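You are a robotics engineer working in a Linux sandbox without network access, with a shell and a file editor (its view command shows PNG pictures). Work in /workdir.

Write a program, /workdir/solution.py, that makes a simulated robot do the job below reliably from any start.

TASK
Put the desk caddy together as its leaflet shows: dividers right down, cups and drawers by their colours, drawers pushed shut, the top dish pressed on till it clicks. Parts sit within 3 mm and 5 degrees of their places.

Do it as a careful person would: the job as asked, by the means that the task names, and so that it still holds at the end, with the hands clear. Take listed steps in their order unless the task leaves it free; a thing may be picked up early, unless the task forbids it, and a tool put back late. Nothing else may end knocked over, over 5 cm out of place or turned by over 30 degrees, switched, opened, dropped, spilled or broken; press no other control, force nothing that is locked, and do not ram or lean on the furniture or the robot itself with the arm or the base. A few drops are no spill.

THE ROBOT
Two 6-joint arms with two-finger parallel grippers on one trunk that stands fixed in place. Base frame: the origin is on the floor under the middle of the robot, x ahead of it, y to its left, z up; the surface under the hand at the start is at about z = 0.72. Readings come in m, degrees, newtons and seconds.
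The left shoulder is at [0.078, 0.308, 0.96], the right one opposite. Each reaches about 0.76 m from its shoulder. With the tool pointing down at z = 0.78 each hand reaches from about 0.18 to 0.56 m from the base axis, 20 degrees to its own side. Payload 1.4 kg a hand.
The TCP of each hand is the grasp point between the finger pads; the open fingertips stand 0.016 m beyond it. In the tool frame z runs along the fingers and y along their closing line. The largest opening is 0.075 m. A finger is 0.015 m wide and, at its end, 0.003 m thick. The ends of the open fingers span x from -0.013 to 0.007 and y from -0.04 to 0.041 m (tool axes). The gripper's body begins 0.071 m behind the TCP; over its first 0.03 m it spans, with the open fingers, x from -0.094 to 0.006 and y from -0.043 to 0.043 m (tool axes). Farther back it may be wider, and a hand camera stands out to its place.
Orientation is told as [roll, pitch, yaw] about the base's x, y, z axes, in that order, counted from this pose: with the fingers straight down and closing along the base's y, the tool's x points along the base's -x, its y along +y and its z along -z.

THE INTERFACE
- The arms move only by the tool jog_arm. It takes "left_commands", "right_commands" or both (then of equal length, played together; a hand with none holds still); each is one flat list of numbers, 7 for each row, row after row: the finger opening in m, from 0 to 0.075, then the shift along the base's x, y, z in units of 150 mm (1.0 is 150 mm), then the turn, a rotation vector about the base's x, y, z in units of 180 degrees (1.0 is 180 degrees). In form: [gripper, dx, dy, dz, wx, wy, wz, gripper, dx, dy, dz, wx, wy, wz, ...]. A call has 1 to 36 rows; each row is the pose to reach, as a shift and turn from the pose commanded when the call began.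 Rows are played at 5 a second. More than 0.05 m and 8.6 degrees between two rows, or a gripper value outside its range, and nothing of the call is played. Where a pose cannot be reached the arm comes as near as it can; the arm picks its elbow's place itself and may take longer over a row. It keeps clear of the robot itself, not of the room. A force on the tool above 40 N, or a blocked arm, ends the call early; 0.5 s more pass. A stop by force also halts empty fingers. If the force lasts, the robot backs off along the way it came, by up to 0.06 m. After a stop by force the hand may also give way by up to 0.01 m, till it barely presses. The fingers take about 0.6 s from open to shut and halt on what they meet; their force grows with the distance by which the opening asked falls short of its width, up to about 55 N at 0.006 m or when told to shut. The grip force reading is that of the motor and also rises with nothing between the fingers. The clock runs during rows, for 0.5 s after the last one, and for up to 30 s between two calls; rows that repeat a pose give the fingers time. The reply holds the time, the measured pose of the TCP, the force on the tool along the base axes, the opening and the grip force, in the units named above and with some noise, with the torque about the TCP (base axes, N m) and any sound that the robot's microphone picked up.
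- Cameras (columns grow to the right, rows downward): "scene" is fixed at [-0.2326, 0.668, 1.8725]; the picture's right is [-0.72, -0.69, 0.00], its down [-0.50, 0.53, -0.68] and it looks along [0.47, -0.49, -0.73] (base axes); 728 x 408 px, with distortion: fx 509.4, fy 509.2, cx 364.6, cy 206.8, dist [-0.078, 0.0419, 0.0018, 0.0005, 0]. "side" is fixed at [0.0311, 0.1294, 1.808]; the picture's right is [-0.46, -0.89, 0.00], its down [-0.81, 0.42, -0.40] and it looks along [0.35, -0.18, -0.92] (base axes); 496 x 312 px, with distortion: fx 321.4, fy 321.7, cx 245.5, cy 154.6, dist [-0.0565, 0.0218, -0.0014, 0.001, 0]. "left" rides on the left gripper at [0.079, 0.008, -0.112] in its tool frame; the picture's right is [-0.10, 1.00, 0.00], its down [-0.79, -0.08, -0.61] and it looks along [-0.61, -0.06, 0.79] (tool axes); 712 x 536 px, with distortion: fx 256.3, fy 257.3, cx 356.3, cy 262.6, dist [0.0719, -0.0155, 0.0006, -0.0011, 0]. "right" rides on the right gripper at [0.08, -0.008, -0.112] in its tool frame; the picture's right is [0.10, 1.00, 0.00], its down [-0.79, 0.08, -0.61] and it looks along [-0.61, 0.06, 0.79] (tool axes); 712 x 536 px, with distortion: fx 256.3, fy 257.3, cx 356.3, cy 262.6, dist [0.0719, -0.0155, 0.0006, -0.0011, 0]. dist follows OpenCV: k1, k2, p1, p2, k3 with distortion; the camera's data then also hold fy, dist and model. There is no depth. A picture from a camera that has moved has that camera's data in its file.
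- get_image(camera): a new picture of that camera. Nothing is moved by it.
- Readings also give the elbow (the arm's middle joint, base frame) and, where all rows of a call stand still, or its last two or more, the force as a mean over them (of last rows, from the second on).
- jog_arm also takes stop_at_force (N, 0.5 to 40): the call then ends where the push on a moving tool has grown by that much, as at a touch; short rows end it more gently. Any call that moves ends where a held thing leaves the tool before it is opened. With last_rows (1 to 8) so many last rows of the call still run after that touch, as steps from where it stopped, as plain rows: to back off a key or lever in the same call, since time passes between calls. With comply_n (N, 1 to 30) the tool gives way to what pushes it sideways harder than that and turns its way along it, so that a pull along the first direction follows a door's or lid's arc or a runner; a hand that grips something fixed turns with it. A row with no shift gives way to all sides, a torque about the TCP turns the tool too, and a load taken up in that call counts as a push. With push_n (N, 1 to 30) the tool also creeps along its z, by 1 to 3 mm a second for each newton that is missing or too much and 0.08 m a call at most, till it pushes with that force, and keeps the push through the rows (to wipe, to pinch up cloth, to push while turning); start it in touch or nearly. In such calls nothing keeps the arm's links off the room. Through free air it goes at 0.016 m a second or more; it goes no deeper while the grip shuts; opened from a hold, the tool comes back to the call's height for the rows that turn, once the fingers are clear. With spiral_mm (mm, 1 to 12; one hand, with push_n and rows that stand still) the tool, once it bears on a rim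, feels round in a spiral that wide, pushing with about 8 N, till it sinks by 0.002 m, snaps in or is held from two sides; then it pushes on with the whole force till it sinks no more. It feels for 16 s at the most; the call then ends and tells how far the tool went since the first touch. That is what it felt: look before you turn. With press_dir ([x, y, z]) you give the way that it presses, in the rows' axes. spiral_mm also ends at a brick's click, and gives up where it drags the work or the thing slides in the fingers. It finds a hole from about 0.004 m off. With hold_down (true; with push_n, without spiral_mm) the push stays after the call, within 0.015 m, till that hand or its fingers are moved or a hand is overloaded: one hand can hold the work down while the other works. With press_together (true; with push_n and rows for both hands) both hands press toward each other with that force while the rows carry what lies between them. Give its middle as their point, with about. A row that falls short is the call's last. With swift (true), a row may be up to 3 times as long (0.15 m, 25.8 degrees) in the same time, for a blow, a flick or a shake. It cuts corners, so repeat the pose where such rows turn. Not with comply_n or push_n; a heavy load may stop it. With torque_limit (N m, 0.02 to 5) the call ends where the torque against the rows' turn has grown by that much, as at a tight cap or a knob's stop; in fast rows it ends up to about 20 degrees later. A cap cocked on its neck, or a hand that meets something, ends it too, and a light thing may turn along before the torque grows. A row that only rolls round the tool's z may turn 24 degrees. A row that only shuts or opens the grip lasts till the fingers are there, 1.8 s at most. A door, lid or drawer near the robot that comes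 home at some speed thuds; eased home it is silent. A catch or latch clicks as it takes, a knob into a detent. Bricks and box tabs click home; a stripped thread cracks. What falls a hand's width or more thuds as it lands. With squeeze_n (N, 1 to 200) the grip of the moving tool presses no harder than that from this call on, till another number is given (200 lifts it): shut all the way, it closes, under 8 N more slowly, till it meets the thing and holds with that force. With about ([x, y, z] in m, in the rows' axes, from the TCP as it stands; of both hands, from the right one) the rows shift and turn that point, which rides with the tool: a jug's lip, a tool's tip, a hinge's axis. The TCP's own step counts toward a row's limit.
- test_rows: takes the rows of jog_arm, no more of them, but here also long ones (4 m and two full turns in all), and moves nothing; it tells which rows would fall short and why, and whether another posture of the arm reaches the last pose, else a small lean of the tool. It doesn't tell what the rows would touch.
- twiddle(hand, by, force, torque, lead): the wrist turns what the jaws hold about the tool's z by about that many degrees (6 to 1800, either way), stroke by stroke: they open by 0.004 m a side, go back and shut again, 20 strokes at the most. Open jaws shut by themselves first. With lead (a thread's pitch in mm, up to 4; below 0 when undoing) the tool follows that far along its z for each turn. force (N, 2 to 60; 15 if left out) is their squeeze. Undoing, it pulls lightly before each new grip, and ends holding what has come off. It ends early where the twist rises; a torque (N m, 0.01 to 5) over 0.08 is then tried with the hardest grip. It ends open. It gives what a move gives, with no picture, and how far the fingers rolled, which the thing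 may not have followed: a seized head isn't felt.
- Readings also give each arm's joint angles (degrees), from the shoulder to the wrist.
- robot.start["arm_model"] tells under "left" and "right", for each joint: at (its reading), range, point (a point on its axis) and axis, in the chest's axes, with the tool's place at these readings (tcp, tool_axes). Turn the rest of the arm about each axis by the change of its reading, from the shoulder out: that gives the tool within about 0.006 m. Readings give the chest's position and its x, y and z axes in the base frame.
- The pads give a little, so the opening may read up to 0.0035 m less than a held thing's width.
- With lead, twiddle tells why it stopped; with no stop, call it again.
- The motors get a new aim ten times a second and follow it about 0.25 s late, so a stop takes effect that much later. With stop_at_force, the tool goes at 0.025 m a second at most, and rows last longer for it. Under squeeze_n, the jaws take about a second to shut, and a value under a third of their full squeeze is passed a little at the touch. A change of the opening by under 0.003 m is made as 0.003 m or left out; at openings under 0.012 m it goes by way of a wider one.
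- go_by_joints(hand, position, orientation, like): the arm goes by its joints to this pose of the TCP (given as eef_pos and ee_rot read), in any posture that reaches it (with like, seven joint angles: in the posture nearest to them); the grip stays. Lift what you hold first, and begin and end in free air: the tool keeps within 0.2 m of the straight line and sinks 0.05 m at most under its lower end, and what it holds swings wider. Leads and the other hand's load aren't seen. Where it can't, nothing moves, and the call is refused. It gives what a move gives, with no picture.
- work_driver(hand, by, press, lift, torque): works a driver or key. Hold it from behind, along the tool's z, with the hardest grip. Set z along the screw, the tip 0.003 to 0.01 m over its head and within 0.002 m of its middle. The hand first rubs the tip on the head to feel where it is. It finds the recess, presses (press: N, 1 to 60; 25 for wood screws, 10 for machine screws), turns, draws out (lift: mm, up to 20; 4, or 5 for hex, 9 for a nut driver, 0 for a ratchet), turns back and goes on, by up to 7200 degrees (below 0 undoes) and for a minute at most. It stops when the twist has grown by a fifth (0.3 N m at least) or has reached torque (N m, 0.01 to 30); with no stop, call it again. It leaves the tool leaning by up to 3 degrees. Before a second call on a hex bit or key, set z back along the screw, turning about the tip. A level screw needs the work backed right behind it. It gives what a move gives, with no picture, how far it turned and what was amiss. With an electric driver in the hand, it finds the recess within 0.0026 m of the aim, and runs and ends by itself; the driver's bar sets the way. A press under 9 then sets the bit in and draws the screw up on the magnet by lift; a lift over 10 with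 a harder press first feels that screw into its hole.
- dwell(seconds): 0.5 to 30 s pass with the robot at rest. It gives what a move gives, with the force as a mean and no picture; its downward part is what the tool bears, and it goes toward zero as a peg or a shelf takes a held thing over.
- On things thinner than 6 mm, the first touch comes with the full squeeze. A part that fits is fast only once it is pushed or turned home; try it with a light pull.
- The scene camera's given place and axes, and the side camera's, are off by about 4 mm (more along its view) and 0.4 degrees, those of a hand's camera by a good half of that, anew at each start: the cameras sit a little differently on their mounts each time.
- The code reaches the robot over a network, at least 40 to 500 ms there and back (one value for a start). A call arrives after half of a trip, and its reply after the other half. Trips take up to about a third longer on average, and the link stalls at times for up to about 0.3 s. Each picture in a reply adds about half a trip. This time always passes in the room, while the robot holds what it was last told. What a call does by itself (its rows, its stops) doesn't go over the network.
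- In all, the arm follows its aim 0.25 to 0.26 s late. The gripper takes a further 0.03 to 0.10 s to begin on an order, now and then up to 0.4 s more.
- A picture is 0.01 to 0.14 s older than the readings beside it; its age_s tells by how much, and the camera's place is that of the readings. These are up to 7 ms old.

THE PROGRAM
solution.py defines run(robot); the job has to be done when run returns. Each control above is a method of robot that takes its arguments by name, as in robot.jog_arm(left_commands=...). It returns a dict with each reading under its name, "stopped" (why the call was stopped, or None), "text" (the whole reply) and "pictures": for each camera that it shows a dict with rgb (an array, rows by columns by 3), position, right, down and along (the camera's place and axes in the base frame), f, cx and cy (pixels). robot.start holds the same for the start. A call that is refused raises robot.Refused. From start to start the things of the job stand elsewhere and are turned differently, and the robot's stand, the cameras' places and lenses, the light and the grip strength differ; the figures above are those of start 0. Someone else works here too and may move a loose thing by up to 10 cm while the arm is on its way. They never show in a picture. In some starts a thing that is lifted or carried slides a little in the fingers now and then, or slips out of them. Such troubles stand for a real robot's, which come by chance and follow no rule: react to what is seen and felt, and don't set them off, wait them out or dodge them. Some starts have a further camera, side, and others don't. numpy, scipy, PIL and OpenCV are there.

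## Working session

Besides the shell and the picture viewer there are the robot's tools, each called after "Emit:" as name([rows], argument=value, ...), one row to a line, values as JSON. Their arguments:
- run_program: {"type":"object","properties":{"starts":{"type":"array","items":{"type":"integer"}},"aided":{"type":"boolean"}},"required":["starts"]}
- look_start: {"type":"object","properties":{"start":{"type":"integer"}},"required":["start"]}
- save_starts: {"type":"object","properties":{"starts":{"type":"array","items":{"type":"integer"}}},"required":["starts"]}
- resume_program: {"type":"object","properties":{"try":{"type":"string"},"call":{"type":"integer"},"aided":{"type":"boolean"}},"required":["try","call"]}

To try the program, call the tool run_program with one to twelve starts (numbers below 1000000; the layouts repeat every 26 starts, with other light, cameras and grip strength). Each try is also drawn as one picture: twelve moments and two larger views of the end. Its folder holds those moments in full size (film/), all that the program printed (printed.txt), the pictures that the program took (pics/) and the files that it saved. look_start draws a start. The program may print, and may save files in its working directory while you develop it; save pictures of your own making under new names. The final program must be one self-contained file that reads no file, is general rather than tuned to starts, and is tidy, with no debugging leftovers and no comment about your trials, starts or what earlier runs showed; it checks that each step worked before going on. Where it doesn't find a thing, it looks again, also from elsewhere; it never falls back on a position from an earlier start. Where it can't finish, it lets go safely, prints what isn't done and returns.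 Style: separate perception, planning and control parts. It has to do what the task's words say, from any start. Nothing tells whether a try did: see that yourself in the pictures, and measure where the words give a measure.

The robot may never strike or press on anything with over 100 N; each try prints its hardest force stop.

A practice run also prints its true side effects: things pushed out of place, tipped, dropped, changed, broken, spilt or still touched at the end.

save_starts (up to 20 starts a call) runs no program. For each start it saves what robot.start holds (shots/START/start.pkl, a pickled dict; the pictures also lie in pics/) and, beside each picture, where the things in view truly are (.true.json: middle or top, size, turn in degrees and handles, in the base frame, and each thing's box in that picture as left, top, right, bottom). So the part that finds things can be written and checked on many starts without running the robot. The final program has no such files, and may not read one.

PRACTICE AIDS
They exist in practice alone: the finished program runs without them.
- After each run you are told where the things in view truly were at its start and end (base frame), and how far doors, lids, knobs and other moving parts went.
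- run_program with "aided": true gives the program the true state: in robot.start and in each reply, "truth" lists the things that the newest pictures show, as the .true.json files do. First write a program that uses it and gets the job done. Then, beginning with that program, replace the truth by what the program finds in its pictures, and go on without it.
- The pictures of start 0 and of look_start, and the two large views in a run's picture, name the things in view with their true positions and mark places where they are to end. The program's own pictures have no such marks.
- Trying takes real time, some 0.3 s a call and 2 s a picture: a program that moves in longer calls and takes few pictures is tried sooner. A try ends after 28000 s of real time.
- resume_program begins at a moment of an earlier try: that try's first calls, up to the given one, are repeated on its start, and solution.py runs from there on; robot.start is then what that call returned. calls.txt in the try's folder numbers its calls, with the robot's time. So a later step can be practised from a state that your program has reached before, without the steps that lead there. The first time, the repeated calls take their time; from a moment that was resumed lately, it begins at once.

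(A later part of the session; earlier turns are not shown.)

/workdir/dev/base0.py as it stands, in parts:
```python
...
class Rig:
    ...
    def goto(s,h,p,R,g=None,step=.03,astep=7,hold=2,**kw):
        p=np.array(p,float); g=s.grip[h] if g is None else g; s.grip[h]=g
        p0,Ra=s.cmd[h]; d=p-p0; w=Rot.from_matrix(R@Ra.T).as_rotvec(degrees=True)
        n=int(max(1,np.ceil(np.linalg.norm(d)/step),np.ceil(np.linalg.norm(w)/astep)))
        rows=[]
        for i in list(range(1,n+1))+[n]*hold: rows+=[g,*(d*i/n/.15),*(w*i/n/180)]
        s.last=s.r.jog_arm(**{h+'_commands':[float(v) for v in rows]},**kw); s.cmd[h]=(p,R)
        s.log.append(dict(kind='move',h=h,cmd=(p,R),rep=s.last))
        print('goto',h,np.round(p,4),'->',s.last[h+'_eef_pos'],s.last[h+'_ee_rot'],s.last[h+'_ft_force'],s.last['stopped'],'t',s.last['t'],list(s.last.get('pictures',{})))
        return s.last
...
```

```bash
cd /workdir; cat > dev/base1.py <<'E'
import numpy as np, pickle, time
from scipy.spatial.transform import Rotation as Rot
np.set_printoptions(precision=4,suppress=True,linewidth=200)
R0=np.diag([-1.,1,-1])
def rpy(r): return Rot.from_euler('xyz',r,degrees=True).as_matrix()@R0
def torpy(R): return Rot.from_matrix(R@R0).as_euler('xyz',degrees=True)
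def T(R,p):
    M=np.eye(4); M[:3,:3]=R; M[:3,3]=p; return M
def Rx(a): c,s=np.cos(a),np.sin(a); return np.array([[1,0,0],[0,c,-s],[0,s,c]])
def Ry(a): c,s=np.cos(a),np.sin(a); return np.array([[c,0,s],[0,1,0],[-s,0,c]])
def Rz(a): c,s=np.cos(a),np.sin(a); return np.array([[c,-s,0],[s,c,0],[0,0,1]])
L1=.264;L2=np.hypot(.245,.06);BEND=np.arctan2(.06,.245);L3=.074;TOOL=np.array([.044,0,.1662])
LIM=np.radians([[-140,140],[-88,118],[-76,85],[-88,88],[-88,88],[-118,118]])
def base(h): return np.array([.06,.3 if h=='left' else -.3,.96])
def fk(q,h):
    A=Rz(q[0]); p=base(h)+A@[.02,0,0]
    p=p+A@Ry(q[1])@[0,0,L1]; p=p+A@Ry(q[1]+q[2])@[.245,0,.06]
    B=A@Ry(q[1]+q[2]+q[3]); p=p+B@[L3,0,0]
    R=B@Rz(q[4])@Rx(q[5])@Ry(np.pi/2)@Rz(0)
    return T(R,p+R@TOOL)
def ik(M,h):
    R=M[:3,:3]; W=M[:3,3]-R@TOOL-base(h); a=np.arctan2(W[1],W[0])
    Q=Rz(-a)@R@Ry(-np.pi/2)
    pitch=np.arctan2(-Q[2,0],Q[0,0]); q5=np.arcsin(Q[1,0]); q6=np.arctan2(-Q[1,2],Q[1,1])
    r=np.hypot(W[0],W[1])-.02-L3*np.cos(pitch); z=W[2]+L3*np.sin(pitch); d=np.hypot(r,z)
    if d>L1+L2: return None
    e=np.arccos((d*d-L1*L1-L2*L2)/(2*L1*L2)); q2=np.arctan2(r,z)-np.arctan2(L2*np.sin(e),L1+L2*np.cos(e))
    q3=e-np.pi/2+BEND
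    q=np.array([a,q2,q3,pitch-q2-q3,q5,q6])
    return q if (q>=LIM[:,0]).all() and (q<=LIM[:,1]).all() else None
class Rig:
    def __init__(s,robot):
        s.r=robot; s.last=robot.start; s.log=[dict(kind='start',rep=robot.start)]; s.grip={h:s.last[h+'_opening'] for h in('left','right')}
        s.grip={h:min(.075,v) for h,v in s.grip.items()}
        s.cmd={h:s.pose(h) for h in('left','right')}
    def pose(s,h): return T(rpy(s.last[h+'_ee_rot']),s.last[h+'_eef_pos'])
    def q(s,h): return ik(s.pose(h),h)
    def note(s,h,tag):
        r=s.last; s.log.append(dict(kind='move',h=h,cmd=s.cmd[h].copy(),rep=r,tag=tag))
        ex=[l for l in r['text'].split('\n') if not l.startswith(('left_','right_','chest','t:','left joints','right joints'))]
        if tag!='quiet' or ex: print(tag,h,s.cmd[h][:3,3],'->',r[h+'_eef_pos'],r[h+'_ee_rot'],r[h+'_ft_force'],r[h+'_opening'],r[h+'_grip_force'],r['stopped'],'t',r['t'],ex)
    def byjoints(s,h,M):
        s.last=s.r.go_by_joints(hand=h,position=[float(v) for v in M[:3,3]],orientation=[float(v) for v in torpy(M[:3,:3])]); s.cmd[h]=M; s.note(h,'byjoints')
    def rows(s,h,Ms,g=None,tag='rows',**kw):
        g=s.grip[h] if g is None else g; s.grip[h]=g
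        for i in range(0,len(Ms),36):
            C=s.cmd[h]; rows=[]
            for M in Ms[i:i+36]: rows+=[g,*((M[:3,3]-C[:3,3])/.15),*(Rot.from_matrix(M[:3,:3]@C[:3,:3].T).as_rotvec()/np.pi)]
            s.last=s.r.jog_arm(**{h+'_commands':[float(v) for v in rows]},**kw); s.cmd[h]=Ms[i:i+36][-1]
        s.note(h,tag); return s.last
    def line(s,A,B,step=.03,astep=7):
        d=B[:3,3]-A[:3,3]; w=Rot.from_matrix(B[:3,:3]@A[:3,:3].T).as_rotvec()
        n=int(max(1,np.ceil(np.linalg.norm(d)/step),np.ceil(np.degrees(np.linalg.norm(w))/astep)))
        return [T(Rot.from_rotvec(w*i/n).as_matrix()@A[:3,:3],A[:3,3]+d*i/n) for i in range(1,n+1)]
    def goto(s,h,M,g=None,step=.03,astep=7,hold=1,tag='goto',**kw):
        Ms=s.line(s.cmd[h],M,step,astep)
        if any(ik(m,h) is None for m in Ms): print('UNREACHABLE',M[:3,3],torpy(M[:3,:3])); return None
        return s.rows(h,Ms+[M]*hold,g,tag,**kw)
    def pic(s,c):
        r=s.r.get_image(camera=c); s.log.append(dict(kind='pic',c=c,rep=r,state=s.last)); return r
    def save(s): pickle.dump(s.log,open('log.pkl','wb'))
E
python3 - <<'E'
import sys; sys.path.insert(0,'/workdir/dev')
from base1 import *
for e in pickle.load(open('runs/004_start5/log.pkl','rb')):
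    if e['kind']=='move':
        h=e['h'];r=e['rep'];M=T(rpy(r[h+'_ee_rot']),r[h+'_eef_pos']);q=ik(M,h)
        print(h,None if q is None else (np.degrees(q).round(1),np.abs(fk(q,h)-M).max()),r[h+'_joint angles'])
E
```

```text
left (array([ 9.8,  3.9,  6.4, 79.9,  0.7,  9.6]), np.float64(2.220446049250313e-16)) [-9.7, 4.0, 0.0, 96.4, 79.9, 90.7, -9.5]
right (array([ 8.6,  0.6,  4.5, 45.6, -5.4,  6.7]), np.float64(2.220446049250313e-16)) [8.6, 0.6, 0.0, 94.4, 45.7, 95.5, 6.7]
right (array([ 18.6,  28.6, -19.7,  22.4, -15.7,   9.5]), np.float64(1.1102230246251565e-16)) [18.6, 28.5, 0.0, 70.3, 22.5, 105.8, 9.6]
right (array([ 17.9,  36.7, -19.8,  19.4, -14.5,   9.9]), np.float64(2.220446049250313e-16)) [18.0, 36.8, 0.0, 70.2, 19.5, 104.6, 10.0]
right (array([ -3.7,  24. , -10.3,  17.6,   2.9,  -1.6]), np.float64(2.220446049250313e-16)) [-3.8, 24.0, 0.0, 79.7, 17.7, 87.1, -1.6]
right (array([ -3.6,  31.3, -10.5,  14.6,   3. ,  -1.9]), np.float64(2.220446049250313e-16)) [-3.6, 31.3, 0.0, 79.6, 14.6, 87.0, -1.8]
right (array([  7.5,  21.5, -26.2,  75.2,  -2.3,   6.8]), np.float64(3.885780586188048e-16)) [7.4, 21.6, 0.0, 63.8, 75.2, 92.2, 6.7]
right None [26.5, 62.9, 0.0, 14.7, 80.8, 100.7, 24.4]
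right (array([ 26.6,  52.2, -37.9,  54. , -10.6,  24.5]), np.float64(2.220446049250313e-16)) [26.6, 52.2, 0.0, 52.2, 54.0, 100.7, 24.5]
right (array([ 25.9,  64. , -63.4,  70. ,  -8.7,  24.4]), np.float64(3.3306690738754696e-16)) [25.9, 63.8, 0.0, 26.9, 69.8, 98.6, 24.4]
right (array([-1.6, 17.9, 18.3, 14.4,  0.6, -1.2]), np.float64(2.220446049250313e-16)) [-1.6, 17.8, 0.0, 108.4, 14.4, 89.4, -1.2]
right (array([-10.6,  35.4, -12.9,  59.3,  39. , -77.7]), np.float64(3.3306690738754696e-16)) [-10.6, 35.3, 0.0, 77.2, 59.2, 51.0, -77.6]
right (array([-2.3,  7.2,  2. , 61.4,  1.1, -2.3]), np.float64(1.1102230246251565e-16)) [-2.3, 7.2, 0.0, 92.0, 61.4, 88.9, -2.3]
left (array([-10.2,  21.3,  11.7,  37.7,   2.8,  -9.5]), np.float64(1.1102230246251565e-16)) [10.2, 21.3, 0.0, 101.8, 37.7, 92.8, 9.5]
left (array([ -8.5,  45.8, -16.2,  40. ,   2.8,  -8.1]), np.float64(1.1102230246251565e-16)) [8.5, 45.8, 0.0, 73.9, 39.9, 92.8, 8.1]
left (array([-38.2,  24.4,   9.8,  23.2,  23.2, -31.1]), np.float64(1.1102230246251565e-16)) [38.2, 24.3, 0.0, 99.9, 23.2, 113.1, 31.1]
left (array([-40.8,  23.3,  20.6,  14.4,  24.3, -33.3]), np.float64(2.220446049250313e-16)) [40.8, 23.3, 0.0, 110.6, 14.4, 114.4, 33.3]
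```

```bash
cd /workdir; cat dev/base1.py > solution.py; cat >> solution.py <<'E'
def P(x,y,z,tilt,yaw,roll=0): return T(rpy([roll,-tilt,yaw]),[x,y,z])
VIEWS=[('left',P(.30,.35,1.0,5,0)),
 ('right',P(.42,-.25,.95,20,0)),
 ('right',P(.52,-.07,.86,20,0)),('right',P(.54,-.07,.85,25,10)),('right',P(.52,-.07,.84,35,30)),
 ('right',P(.50,-.06,.85,25,80)),('right',P(.50,-.01,.85,35,80)),('right',P(.51,-.03,.84,50,70)),('right',P(.50,.06,.86,30,70)),('right',P(.50,.12,.87,40,60)),
 ('right',P(.48,-.12,.88,45,80)),('right',P(.45,-.28,.90,20,0)),('right',P(.42,-.31,.87,10,0)),('right',P(.42,-.29,.87,20,60)),('right',P(.42,-.33,.87,20,-60)),
 ('right',P(.50,-.28,.86,30,70)),('right',P(.52,-.25,.84,45,60)),('right',P(.52,-.35,.85,35,-60)),('right',P(.58,-.30,.83,35,0)),('right',P(.62,-.30,.83,30,0)),('right',P(.65,-.30,.83,35,0)),('right',P(.62,-.26,.84,40,40)),
 ('right',P(.35,-.35,1.0,10,0)),
 ('left',P(.42,.22,.90,15,0)),('left',P(.42,.22,.79,10,0)),('left',P(.40,.18,.79,35,0)),('left',P(.57,.21,.79,20,0)),('left',P(.55,.21,.79,35,0)),('left',P(.55,.25,.80,35,50)),('left',P(.40,.20,.80,20,-60)),('left',P(.40,.25,.80,20,60)),
 ('left',P(.45,.15,.90,25,-20)),('left',P(.55,.05,.87,25,-10)),('left',P(.52,.05,.87,30,-10)),('left',P(.50,.05,.87,50,-10)),('left',P(.43,.05,.87,50,-10)),('left',P(.42,.05,.80,55,-6)),('left',P(.42,.05,.77,62,-6)),
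 ('left',P(.43,.05,.88,40,-30)),('left',P(.50,.0,.87,25,-80)),('left',P(.50,-.09,.87,40,-60)),('left',P(.51,-.10,.86,50,-65)),('left',P(.35,.3,1.0,10,0))]
def run(robot):
    g=Rig(robot)
    for h,M in VIEWS[:2]: g.byjoints(h,M)
    for h in('right',):
        q0=ik(g.cmd[h],h)
        seq=list(np.arange(0,2.01,.25))+list(np.arange(1.75,-2.01,-.25))+list(np.arange(-1.75,0.01,.25))
        for a in seq:
            g.rows(h,[fk(q0+np.radians(a),h)],tag='quiet'); print('sweep',a,np.degrees(g.q(h)-q0).round(2),g.last[h+'_ft_force'],g.last['t'])
        g.last=robot.dwell(seconds=5); print('dwell',np.degrees(g.q(h)-q0).round(2))
    for h,M in VIEWS[1:]:
        if g.goto(h,M): print('   dq',np.degrees(g.q(h)-ik(M,h)).round(2)); g.pic(h)
    g.save()
E
python3 - <<'E'
from solution import *
prev={}
for h,M in VIEWS:
    q=ik(M,h); ok=True
    if h in prev: ok=all(ik(m,h) is not None for m in Rig.line(None,prev[h],M))
    if q is not None and ok: prev[h]=M
    if q is None or not ok or q[2]<-60: print(h,M[:3,3],None if q is None else np.degrees(q).round(0),ok)
E
```

```text
(no output)
```

Emit:
run_program(starts=[5], aided=true)

```text
start 5: the program ran to its end; ended at 134 s after 120 calls; force stops 0; side effects: none; picture: runs/005_start5/film.png
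truly, at the start (base frame, m): caddy body middle [0.513, -0.043, 0.77], turned -96.0 degrees; low long divider middle [0.584, -0.296, 0.751], turned -87.0 degrees; tall long divider middle [0.634, -0.293, 0.759], turned -87.0 degrees; sloped cross divider middle [0.49, -0.267, 0.762], turned -87.0 degrees; sloped cross divider middle [0.494, -0.336, 0.762], turned -87.0 degrees; blue pen cup middle [0.38, -0.263, 0.773], turned -87.0 degrees; pink clip cup middle [0.385, -0.353, 0.761], turned -87.0 degrees; red caddy drawer middle [0.394, 0.261, 0.737], turned -92.0 degrees; yellow caddy drawer middle [0.392, 0.175, 0.737], turned -92.0 degrees; green caddy drawer middle [0.549, 0.256, 0.737], turned -92.0 degrees; caddy top dish middle [0.55, 0.17, 0.735], turned -92.0 degrees; caddy drawers tray middle [0.469, 0.215, 0.725], turned -92.0 degrees; caddy dividers tray middle [0.504, -0.301, 0.729], turned -87.0 degrees
truly, at the end (base frame, m): caddy body middle [0.513, -0.043, 0.77], turned -96.0 degrees; low long divider middle [0.584, -0.296, 0.751], turned -87.0 degrees; tall long divider middle [0.634, -0.293, 0.759], turned -87.0 degrees; sloped cross divider middle [0.49, -0.267, 0.762], turned -87.0 degrees; sloped cross divider middle [0.494, -0.336, 0.762], turned -87.0 degrees; blue pen cup middle [0.38, -0.263, 0.773], turned -87.0 degrees; pink clip cup middle [0.385, -0.353, 0.761], turned -87.0 degrees; red caddy drawer middle [0.394, 0.261, 0.737], turned -92.0 degrees; yellow caddy drawer middle [0.419, 0.163, 0.737], turned -90.0 degrees; green caddy drawer middle [0.549, 0.256, 0.737], turned -92.0 degrees; caddy top dish middle [0.55, 0.17, 0.735], turned -92.0 degrees; caddy drawers tray middle [0.469, 0.215, 0.725], turned -92.0 degrees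; caddy dividers tray middle [0.504, -0.301, 0.729], turned -87.0 degrees; packet of large gloves middle [0.611, 0.442, 0.723], its own corners [[0.498, 0.349, 0.721], [0.613, 0.355, 0.72], [0.613, 0.53, 0.72], [0.499, 0.534, 0.726]], 75% lying open; loose stack of plastic gloves middle [0.584, -0.548, 0.723], its own corners [[0.527, -0.481, 0.722], [0.524, -0.614, 0.723], [0.664, -0.604, 0.723], [0.644, -0.473, 0.722]], 100% lying open
truly, parts that move: upper organiser drawer slides from 0 (shut) to 145 (open) mm: 0 at the start, 0 to 0 on the way, 0 at the end; lower organiser drawer slides from 0 (shut) to 145 (open) mm: 0 at the start, 0 to 0 on the way, 0 at the end
dq [ 0.15  0.89 -0.46  0.34 -0.29 -0.3 ]
goto left [0.55 0.25 0.8 ] -> [0.5503, 0.2487, 0.8032] [-0.9, -35.0, 49.9] [-2.0, 0.7, 0.7] 0.0751 0.0 None t 99.8 []
   dq [ 0.01 -0.9   0.95 -0.98 -0.53  0.56]
goto left [0.4 0.2 0.8] -> [0.4004, 0.2019, 0.7955] [-0.2, -19.4, -59.2] [2.0, -0.8, -0.5] 0.0751 0.0 None t 104.0 []
   dq [ 0.16  0.94 -0.24 -0.27  0.42 -0.5 ]
goto left [0.4  0.25 0.8 ] -> [0.3989, 0.2472, 0.8013] [-0.4, -20.0, 59.3] [-2.0, 0.7, 0.4] 0.0751 0.1 None t 108.6 []
   dq [-0.43 -0.6   0.57 -0.47 -0.17  0.42]
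goto left [0.45 0.15 0.9 ] -> [0.4508, 0.1525, 0.9009] [0.2, -25.5, -19.3] [-2.2, 0.5, -0.4] 0.0751 0.0 None t 111.9 []
   dq [ 0.24 -0.48  0.57 -0.59  0.41 -0.41]
goto left [0.55 0.05 0.87] -> [0.5519, 0.05, 0.8754] [-0.5, -25.4, -10.0] [-2.8, 1.6, -0.4] 0.0751 0.0 None t 113.9 []
   dq [ 0.21 -0.2  -0.74  0.38 -0.45  0.26]
goto left [0.52 0.05 0.87] -> [0.5205, 0.0511, 0.863] [-0.1, -29.1, -10.2] [3.9, -2.7, -0.1] 0.0751 0.1 None t 115.3 []
   dq [ 0.3   1.07 -0.5   0.19 -0.6   0.3 ]
goto left [0.5  0.05 0.87] -> [0.4999, 0.0501, 0.8635] [-0.3, -48.9, -9.7] [2.3, -1.3, -0.3] 0.0751 0.1 None t 116.8 []
   dq [ 0.2   0.99 -0.6   0.66 -0.53 -0.39]
goto left [0.43 0.05 0.87] -> [0.4301, 0.0507, 0.8648] [0.5, -48.9, -10.7] [1.1, -0.5, 0.4] 0.0751 0.1 None t 118.4 []
   dq [ 0.28  0.88 -0.57  0.71 -0.61  0.25]
goto left [0.42 0.05 0.8 ] -> [0.4209, 0.0489, 0.8046] [-0.5, -55.2, -6.0] [0.2, 0.3, 0.1] 0.0751 0.0 None t 120.0 []
   dq [ 0.12 -0.79 -0.02  0.31 -0.46  0.31]
goto left [0.42 0.05 0.77] -> [0.4222, 0.0485, 0.7741] [-1.5, -62.2, -4.6] [-1.1, 0.0, 1.0] 0.0751 0.0 None t 121.3 []
   dq [ 0.21 -0.65 -0.2   0.43 -0.34 -0.32]
goto left [0.43 0.05 0.88] -> [0.4272, 0.0503, 0.8729] [0.2, -39.0, -30.1] [0.4, -0.7, -0.2] 0.0751 0.1 None t 123.3 []
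   dq [-0.24  0.78  0.22  0.02  0.22 -0.16]
goto left [0.5  0.   0.87] -> [0.5013, -0.0009, 0.8746] [0.8, -25.4, -80.3] [-0.7, -0.1, 0.1] 0.0751 0.1 None t 125.8 []
   dq [-0.07 -0.69  0.37 -0.5   0.21 -0.05]
goto left [ 0.5  -0.09  0.87] -> [0.4993, -0.0887, 0.8628] [-0.4, -39.1, -60.0] [-0.2, 0.5, -1.0] 0.0751 0.0 None t 127.8 []
   dq [ 0.09  0.95 -0.51  0.59 -0.18  0.3 ]
goto left [ 0.51 -0.1   0.86] -> [0.5085, -0.0997, 0.8518] [-0.2, -49.2, -64.6] [3.2, -2.2, 0.0] 0.0751 0.1 None t 129.2 []
   dq [-0.19  0.74  0.12 -0.13  0.49 -0.13]
goto left [0.35 0.3  1.  ] -> [0.3494, 0.2982, 0.9952] [-0.2, -9.1, -0.2] [0.1, -0.3, -0.2] 0.0751 0.0 None t 133.3 []
   dq [-0.24  0.63  0.42 -0.15 -0.19 -0.04]
```

```bash
cd /workdir; D=$(ls -d runs/* | tail -1); echo $D; cut -c1-170 $D/printed.txt | grep -v '^goto' | head -90
```

```text
runs/005_start5
byjoints left [0.3  0.35 1.  ] -> [0.3024, 0.3515, 0.9985] [0.5, -4.7, 0.1] [2.0, 0.5, 1.3] 0.0751 0.1 None t 1.3 []
byjoints right [ 0.42 -0.25  0.95] -> [0.4203, -0.2496, 0.9535] [0.4, -20.6, 0.0] [1.5, -0.1, -0.2] 0.0751 0.0 None t 2.7 []
sweep 0.0 [-0.02 -0.48 -0.09  0.01  0.37 -0.14] [-0.6, -0.6, 0.4] 3.5
sweep 0.25 [ 0.1  -0.2   0.01  0.12  0.43  0.18] [-0.6, 0.4, -0.2] 4.3
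sweep 0.5 [0.26 0.21 0.05 0.39 0.41 0.27] [0.6, -0.5, 0.8] 5.1
sweep 0.75 [0.41 0.51 0.34 0.86 0.74 0.38] [-0.1, -0.2, -0.3] 5.9
sweep 1.0 [0.88 0.56 0.79 0.86 0.77 0.85] [-0.6, 0.4, 1.2] 6.9
sweep 1.25 [1.11 0.57 1.15 1.07 0.99 1.09] [0.2, -1.0, 0.3] 7.7
sweep 1.5 [1.26 1.09 1.43 1.55 1.18 1.2 ] [-1.2, 0.0, 0.5] 8.6
sweep 1.75 [1.58 1.21 1.4  1.71 1.41 1.61] [-0.2, 0.2, -0.1] 9.3
sweep 2.0 [1.74 1.61 1.73 1.96 1.65 1.72] [-1.0, -1.3, -0.2] 10.2
sweep 1.75 [1.64 1.62 1.68 1.9  1.64 1.71] [-0.7, 0.9, 0.1] 11.0
sweep 1.5 [1.48 1.5  1.85 1.78 1.44 1.65] [-0.7, -0.5, 0.3] 11.8
sweep 1.25 [1.37 1.55 1.58 1.49 1.46 1.62] [1.9, 0.2, 0.4] 12.6
sweep 1.0 [1.23 1.41 1.6  1.14 1.25 1.37] [-0.3, 0.4, -1.2] 13.4
sweep 0.75 [0.95 1.43 1.07 1.17 1.15 1.08] [-1.2, 0.4, -1.6] 14.2
sweep 0.5 [0.7  1.28 0.79 0.83 0.93 0.71] [-0.5, 0.5, -0.4] 15.0
sweep 0.25 [0.37 0.97 0.56 0.67 0.86 0.26] [-0.5, 0.4, -1.3] 15.8
sweep 0.0 [0.02 0.53 0.22 0.31 0.34 0.07] [1.4, -0.2, -0.3] 16.6
sweep -0.25 [ 0.01  0.41 -0.02  0.22 -0.02  0.04] [-0.5, 0.3, -0.6] 17.4
sweep -0.5 [-0.31  0.17 -0.22 -0.14 -0.08 -0.4 ] [-0.5, -0.2, -1.2] 18.3
sweep -0.75 [-0.49 -0.2  -0.51 -0.35 -0.43 -0.61] [2.7, 0.6, -0.5] 19.1
sweep -1.0 [-0.81 -0.48 -0.71 -0.56 -0.6  -0.93] [0.9, 0.5, -0.5] 19.9
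sweep -1.25 [-1.12 -0.67 -0.88 -0.87 -0.8  -1.16] [1.7, 0.0, 0.2] 20.7
sweep -1.5 [-1.23 -0.79 -1.39 -0.98 -1.39 -1.21] [1.0, 0.7, -0.2] 21.5
sweep -1.75 [-1.63 -1.31 -1.42 -1.55 -1.45 -1.63] [1.2, 0.7, -0.4] 22.3
sweep -2.0 [-1.96 -1.44 -1.46 -1.78 -1.55 -1.95] [-0.4, 0.7, -1.2] 23.1
sweep -1.75 [-1.72 -1.5  -1.48 -1.79 -1.62 -1.82] [0.4, -0.5, 0.5] 23.9
sweep -1.5 [-1.58 -1.44 -1.6  -1.63 -1.63 -1.78] [0.7, 0.0, -0.2] 24.7
sweep -1.25 [-1.57 -1.41 -1.48 -1.51 -1.25 -1.66] [-0.3, -0.6, 0.7] 25.6
sweep -1.0 [-1.16 -1.34 -1.39 -1.18 -1.16 -1.27] [-1.6, -1.3, -0.3] 26.4
sweep -0.75 [-1.04 -1.14 -1.25 -0.72 -0.95 -1.03] [-0.2, -1.0, 0.3] 27.3
sweep -0.5 [-0.75 -1.16 -0.56 -0.81 -0.79 -0.73] [1.4, 0.0, 0.3] 28.1
sweep -0.25 [-0.42 -0.6  -0.56 -0.38 -0.62 -0.57] [0.3, -0.4, 0.2] 28.9
sweep 0.0 [-0.19 -0.6  -0.05 -0.3  -0.46 -0.23] [-0.4, 0.3, 1.4] 29.7
dwell [-0.18 -0.57 -0.06 -0.22 -0.46 -0.21]
   dq [-0.18 -0.57 -0.04 -0.24 -0.46 -0.21]
   dq [-0.24 -0.82  0.6  -0.43  0.41 -0.23]
   dq [ 0.29 -0.04 -0.52  0.5  -0.54  0.44]
   dq [ 0.19  0.79 -0.08 -0.02 -0.27  0.46]
   dq [-0.06 -0.97  1.   -0.68 -0.37  0.26]
   dq [-0.2  -0.07 -0.49  0.45 -0.51 -0.2 ]
   dq [ 0.15  1.03 -0.61  0.51 -0.46 -0.23]
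   dq [-0.06 -0.79  0.62 -0.51  0.47 -0.29]
   dq [-0.12  1.26 -0.83  0.84  0.38 -0.35]
   dq [ 0.09  0.8  -0.18 -0.   -0.41  0.02]
   dq [ 0.03 -0.47  0.39 -0.14  0.45 -0.45]
   dq [ 0.17 -0.85  0.32 -0.48 -0.26  0.46]
   dq [-0.12  0.73 -0.37 -0.29 -0.43  0.43]
   dq [ 0.3  -0.54  0.49 -0.44  0.32 -0.33]
   dq [-0.05 -0.68  0.72 -0.5  -0.14  0.26]
   dq [ 0.13  0.82 -0.37  0.33 -0.56 -0.25]
   dq [ 0.01 -0.7   0.66 -0.53  0.47 -0.11]
   dq [ 0.22 -0.45  0.12  0.13 -0.5   0.43]
   dq [ 0.1  -0.69  0.08 -0.19 -0.1   0.17]
   dq [ 0.07 -0.39 -0.21  0.2   0.    0.14]
   dq [ 0.28  1.   -0.35 -0.28 -0.58  0.45]
   dq [ 0.06  0.76  0.01 -0.18  0.47 -0.35]
   dq [ 0.08 -0.8   0.83  0.11 -0.3  -0.13]
   dq [-0.25 -0.66 -0.17  0.43  0.54 -0.23]
   dq [ 0.08  0.74 -0.43  0.73 -0.44  0.34]
   dq [-0.24 -1.05  1.03 -0.82  0.44 -0.46]
   dq [ 0.15  0.89 -0.46  0.34 -0.29 -0.3 ]
   dq [ 0.01 -0.9   0.95 -0.98 -0.53  0.56]
   dq [ 0.16  0.94 -0.24 -0.27  0.42 -0.5 ]
   dq [-0.43 -0.6   0.57 -0.47 -0.17  0.42]
   dq [ 0.24 -0.48  0.57 -0.59  0.41 -0.41]
   dq [ 0.21 -0.2  -0.74  0.38 -0.45  0.26]
   dq [ 0.3   1.07 -0.5   0.19 -0.6   0.3 ]
   dq [ 0.2   0.99 -0.6   0.66 -0.53 -0.39]
   dq [ 0.28  0.88 -0.57  0.71 -0.61  0.25]
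   dq [ 0.12 -0.79 -0.02  0.31 -0.46  0.31]
   dq [ 0.21 -0.65 -0.2   0.43 -0.34 -0.32]
   dq [-0.24  0.78  0.22  0.02  0.22 -0.16]
   dq [-0.07 -0.69  0.37 -0.5   0.21 -0.05]
   dq [ 0.09  0.95 -0.51  0.59 -0.18  0.3 ]
   dq [-0.19  0.74  0.12 -0.13  0.49 -0.13]
   dq [-0.24  0.63  0.42 -0.15 -0.19 -0.04]
```

```bash
cd /workdir; cat > dev/logs.py <<'E'
import pickle,glob,numpy as np,cv2
def load(run):
    d=glob.glob(f'/workdir/runs/{run}*')[0]
    return pickle.load(open(d+'/log.pkl','rb'))
def pics(run): return [dict(e['rep']['pictures'][e['c']],cam=e['c'],state=e['state'],truth=e['rep'].get('truth')) for e in load(run) if e['kind']=='pic']
def nice(rgb,rot=True):
    im=rgb[...,::-1].astype(float); im=(255*np.clip(im/np.percentile(im,99.5),0,1)**0.75).astype(np.uint8)
    return np.ascontiguousarray(im[::-1,::-1] if rot else im)
def sheet(ims,cols,out='/workdir/view/a.png',labels=None):
    ims=[i.copy() for i in ims]
    if labels is not None:
        for i,l in zip(ims,labels): cv2.putText(i,str(l),(3,14),0,.5,(0,255,255),1)
    H=max(i.shape[0] for i in ims);W=max(i.shape[1] for i in ims)
    ims=[np.pad(i,((0,H-i.shape[0]),(0,W-i.shape[1]),(0,0))) for i in ims]
    while len(ims)%cols: ims.append(np.zeros_like(ims[0]))
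    cv2.imwrite(out,np.vstack([np.hstack(ims[i:i+cols]) for i in range(0,len(ims),cols)]))
E
python3 - <<'E'
import sys; sys.path.insert(0,'/workdir/dev')
from logs import *
P=pics('005'); print(len(P))
sheet([cv2.resize(nice(p['rgb'])[216:],None,fx=.42,fy=.42,interpolation=cv2.INTER_AREA) for p in P],5,labels=range(len(P)))
E
```

```text
42
```

View /workdir/view/a.png

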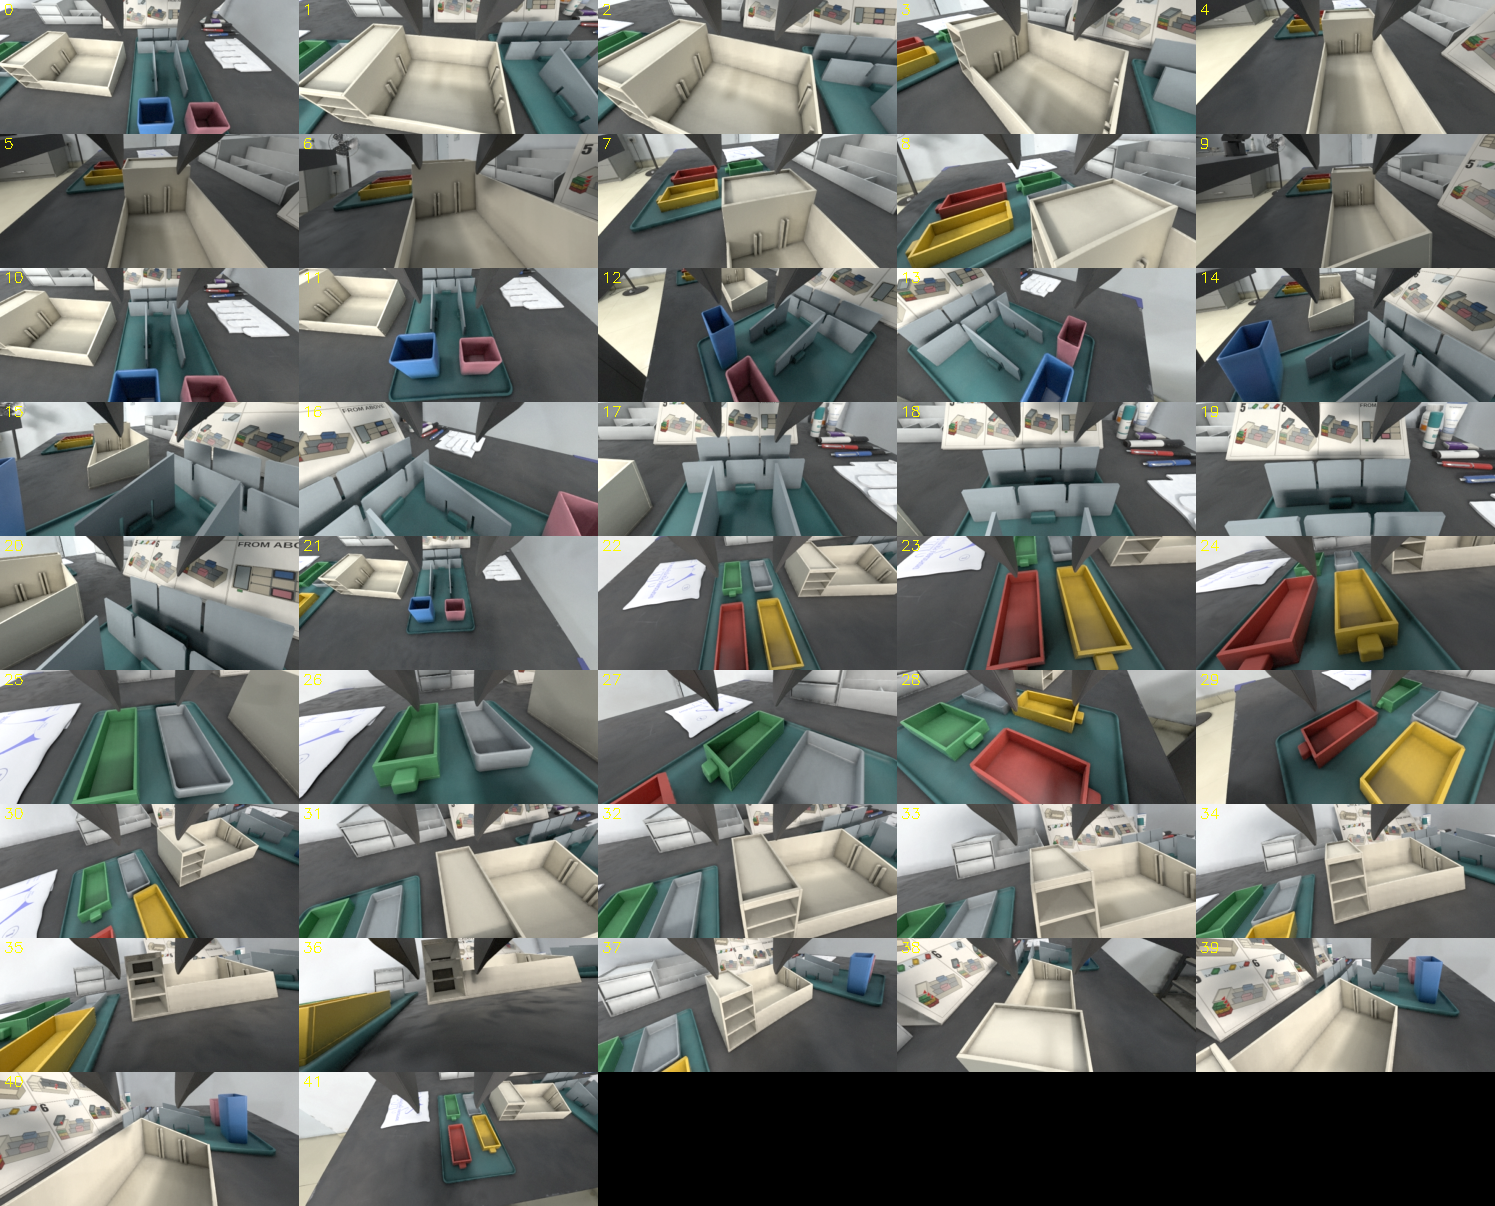

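```bash
cd /workdir; python3 - <<'E'
import sys; sys.path.insert(0,'/workdir/dev')
from logs import *
P=pics('005')
def crop(i,x,y,w,h,s): return cv2.resize(nice(P[i]['rgb'])[y:y+h,x:x+w],None,fx=s,fy=s,interpolation=cv2.INTER_CUBIC)
sheet([crop(7,270,290,250,190,2.8),crop(8,300,310,380,226,1.85),crop(19,150,310,380,226,1.85),crop(15,180,300,350,236,2),crop(26,150,280,420,230,1.68),crop(35,260,230,250,190,2.8)],2)
E
```

```text
(no output)
```

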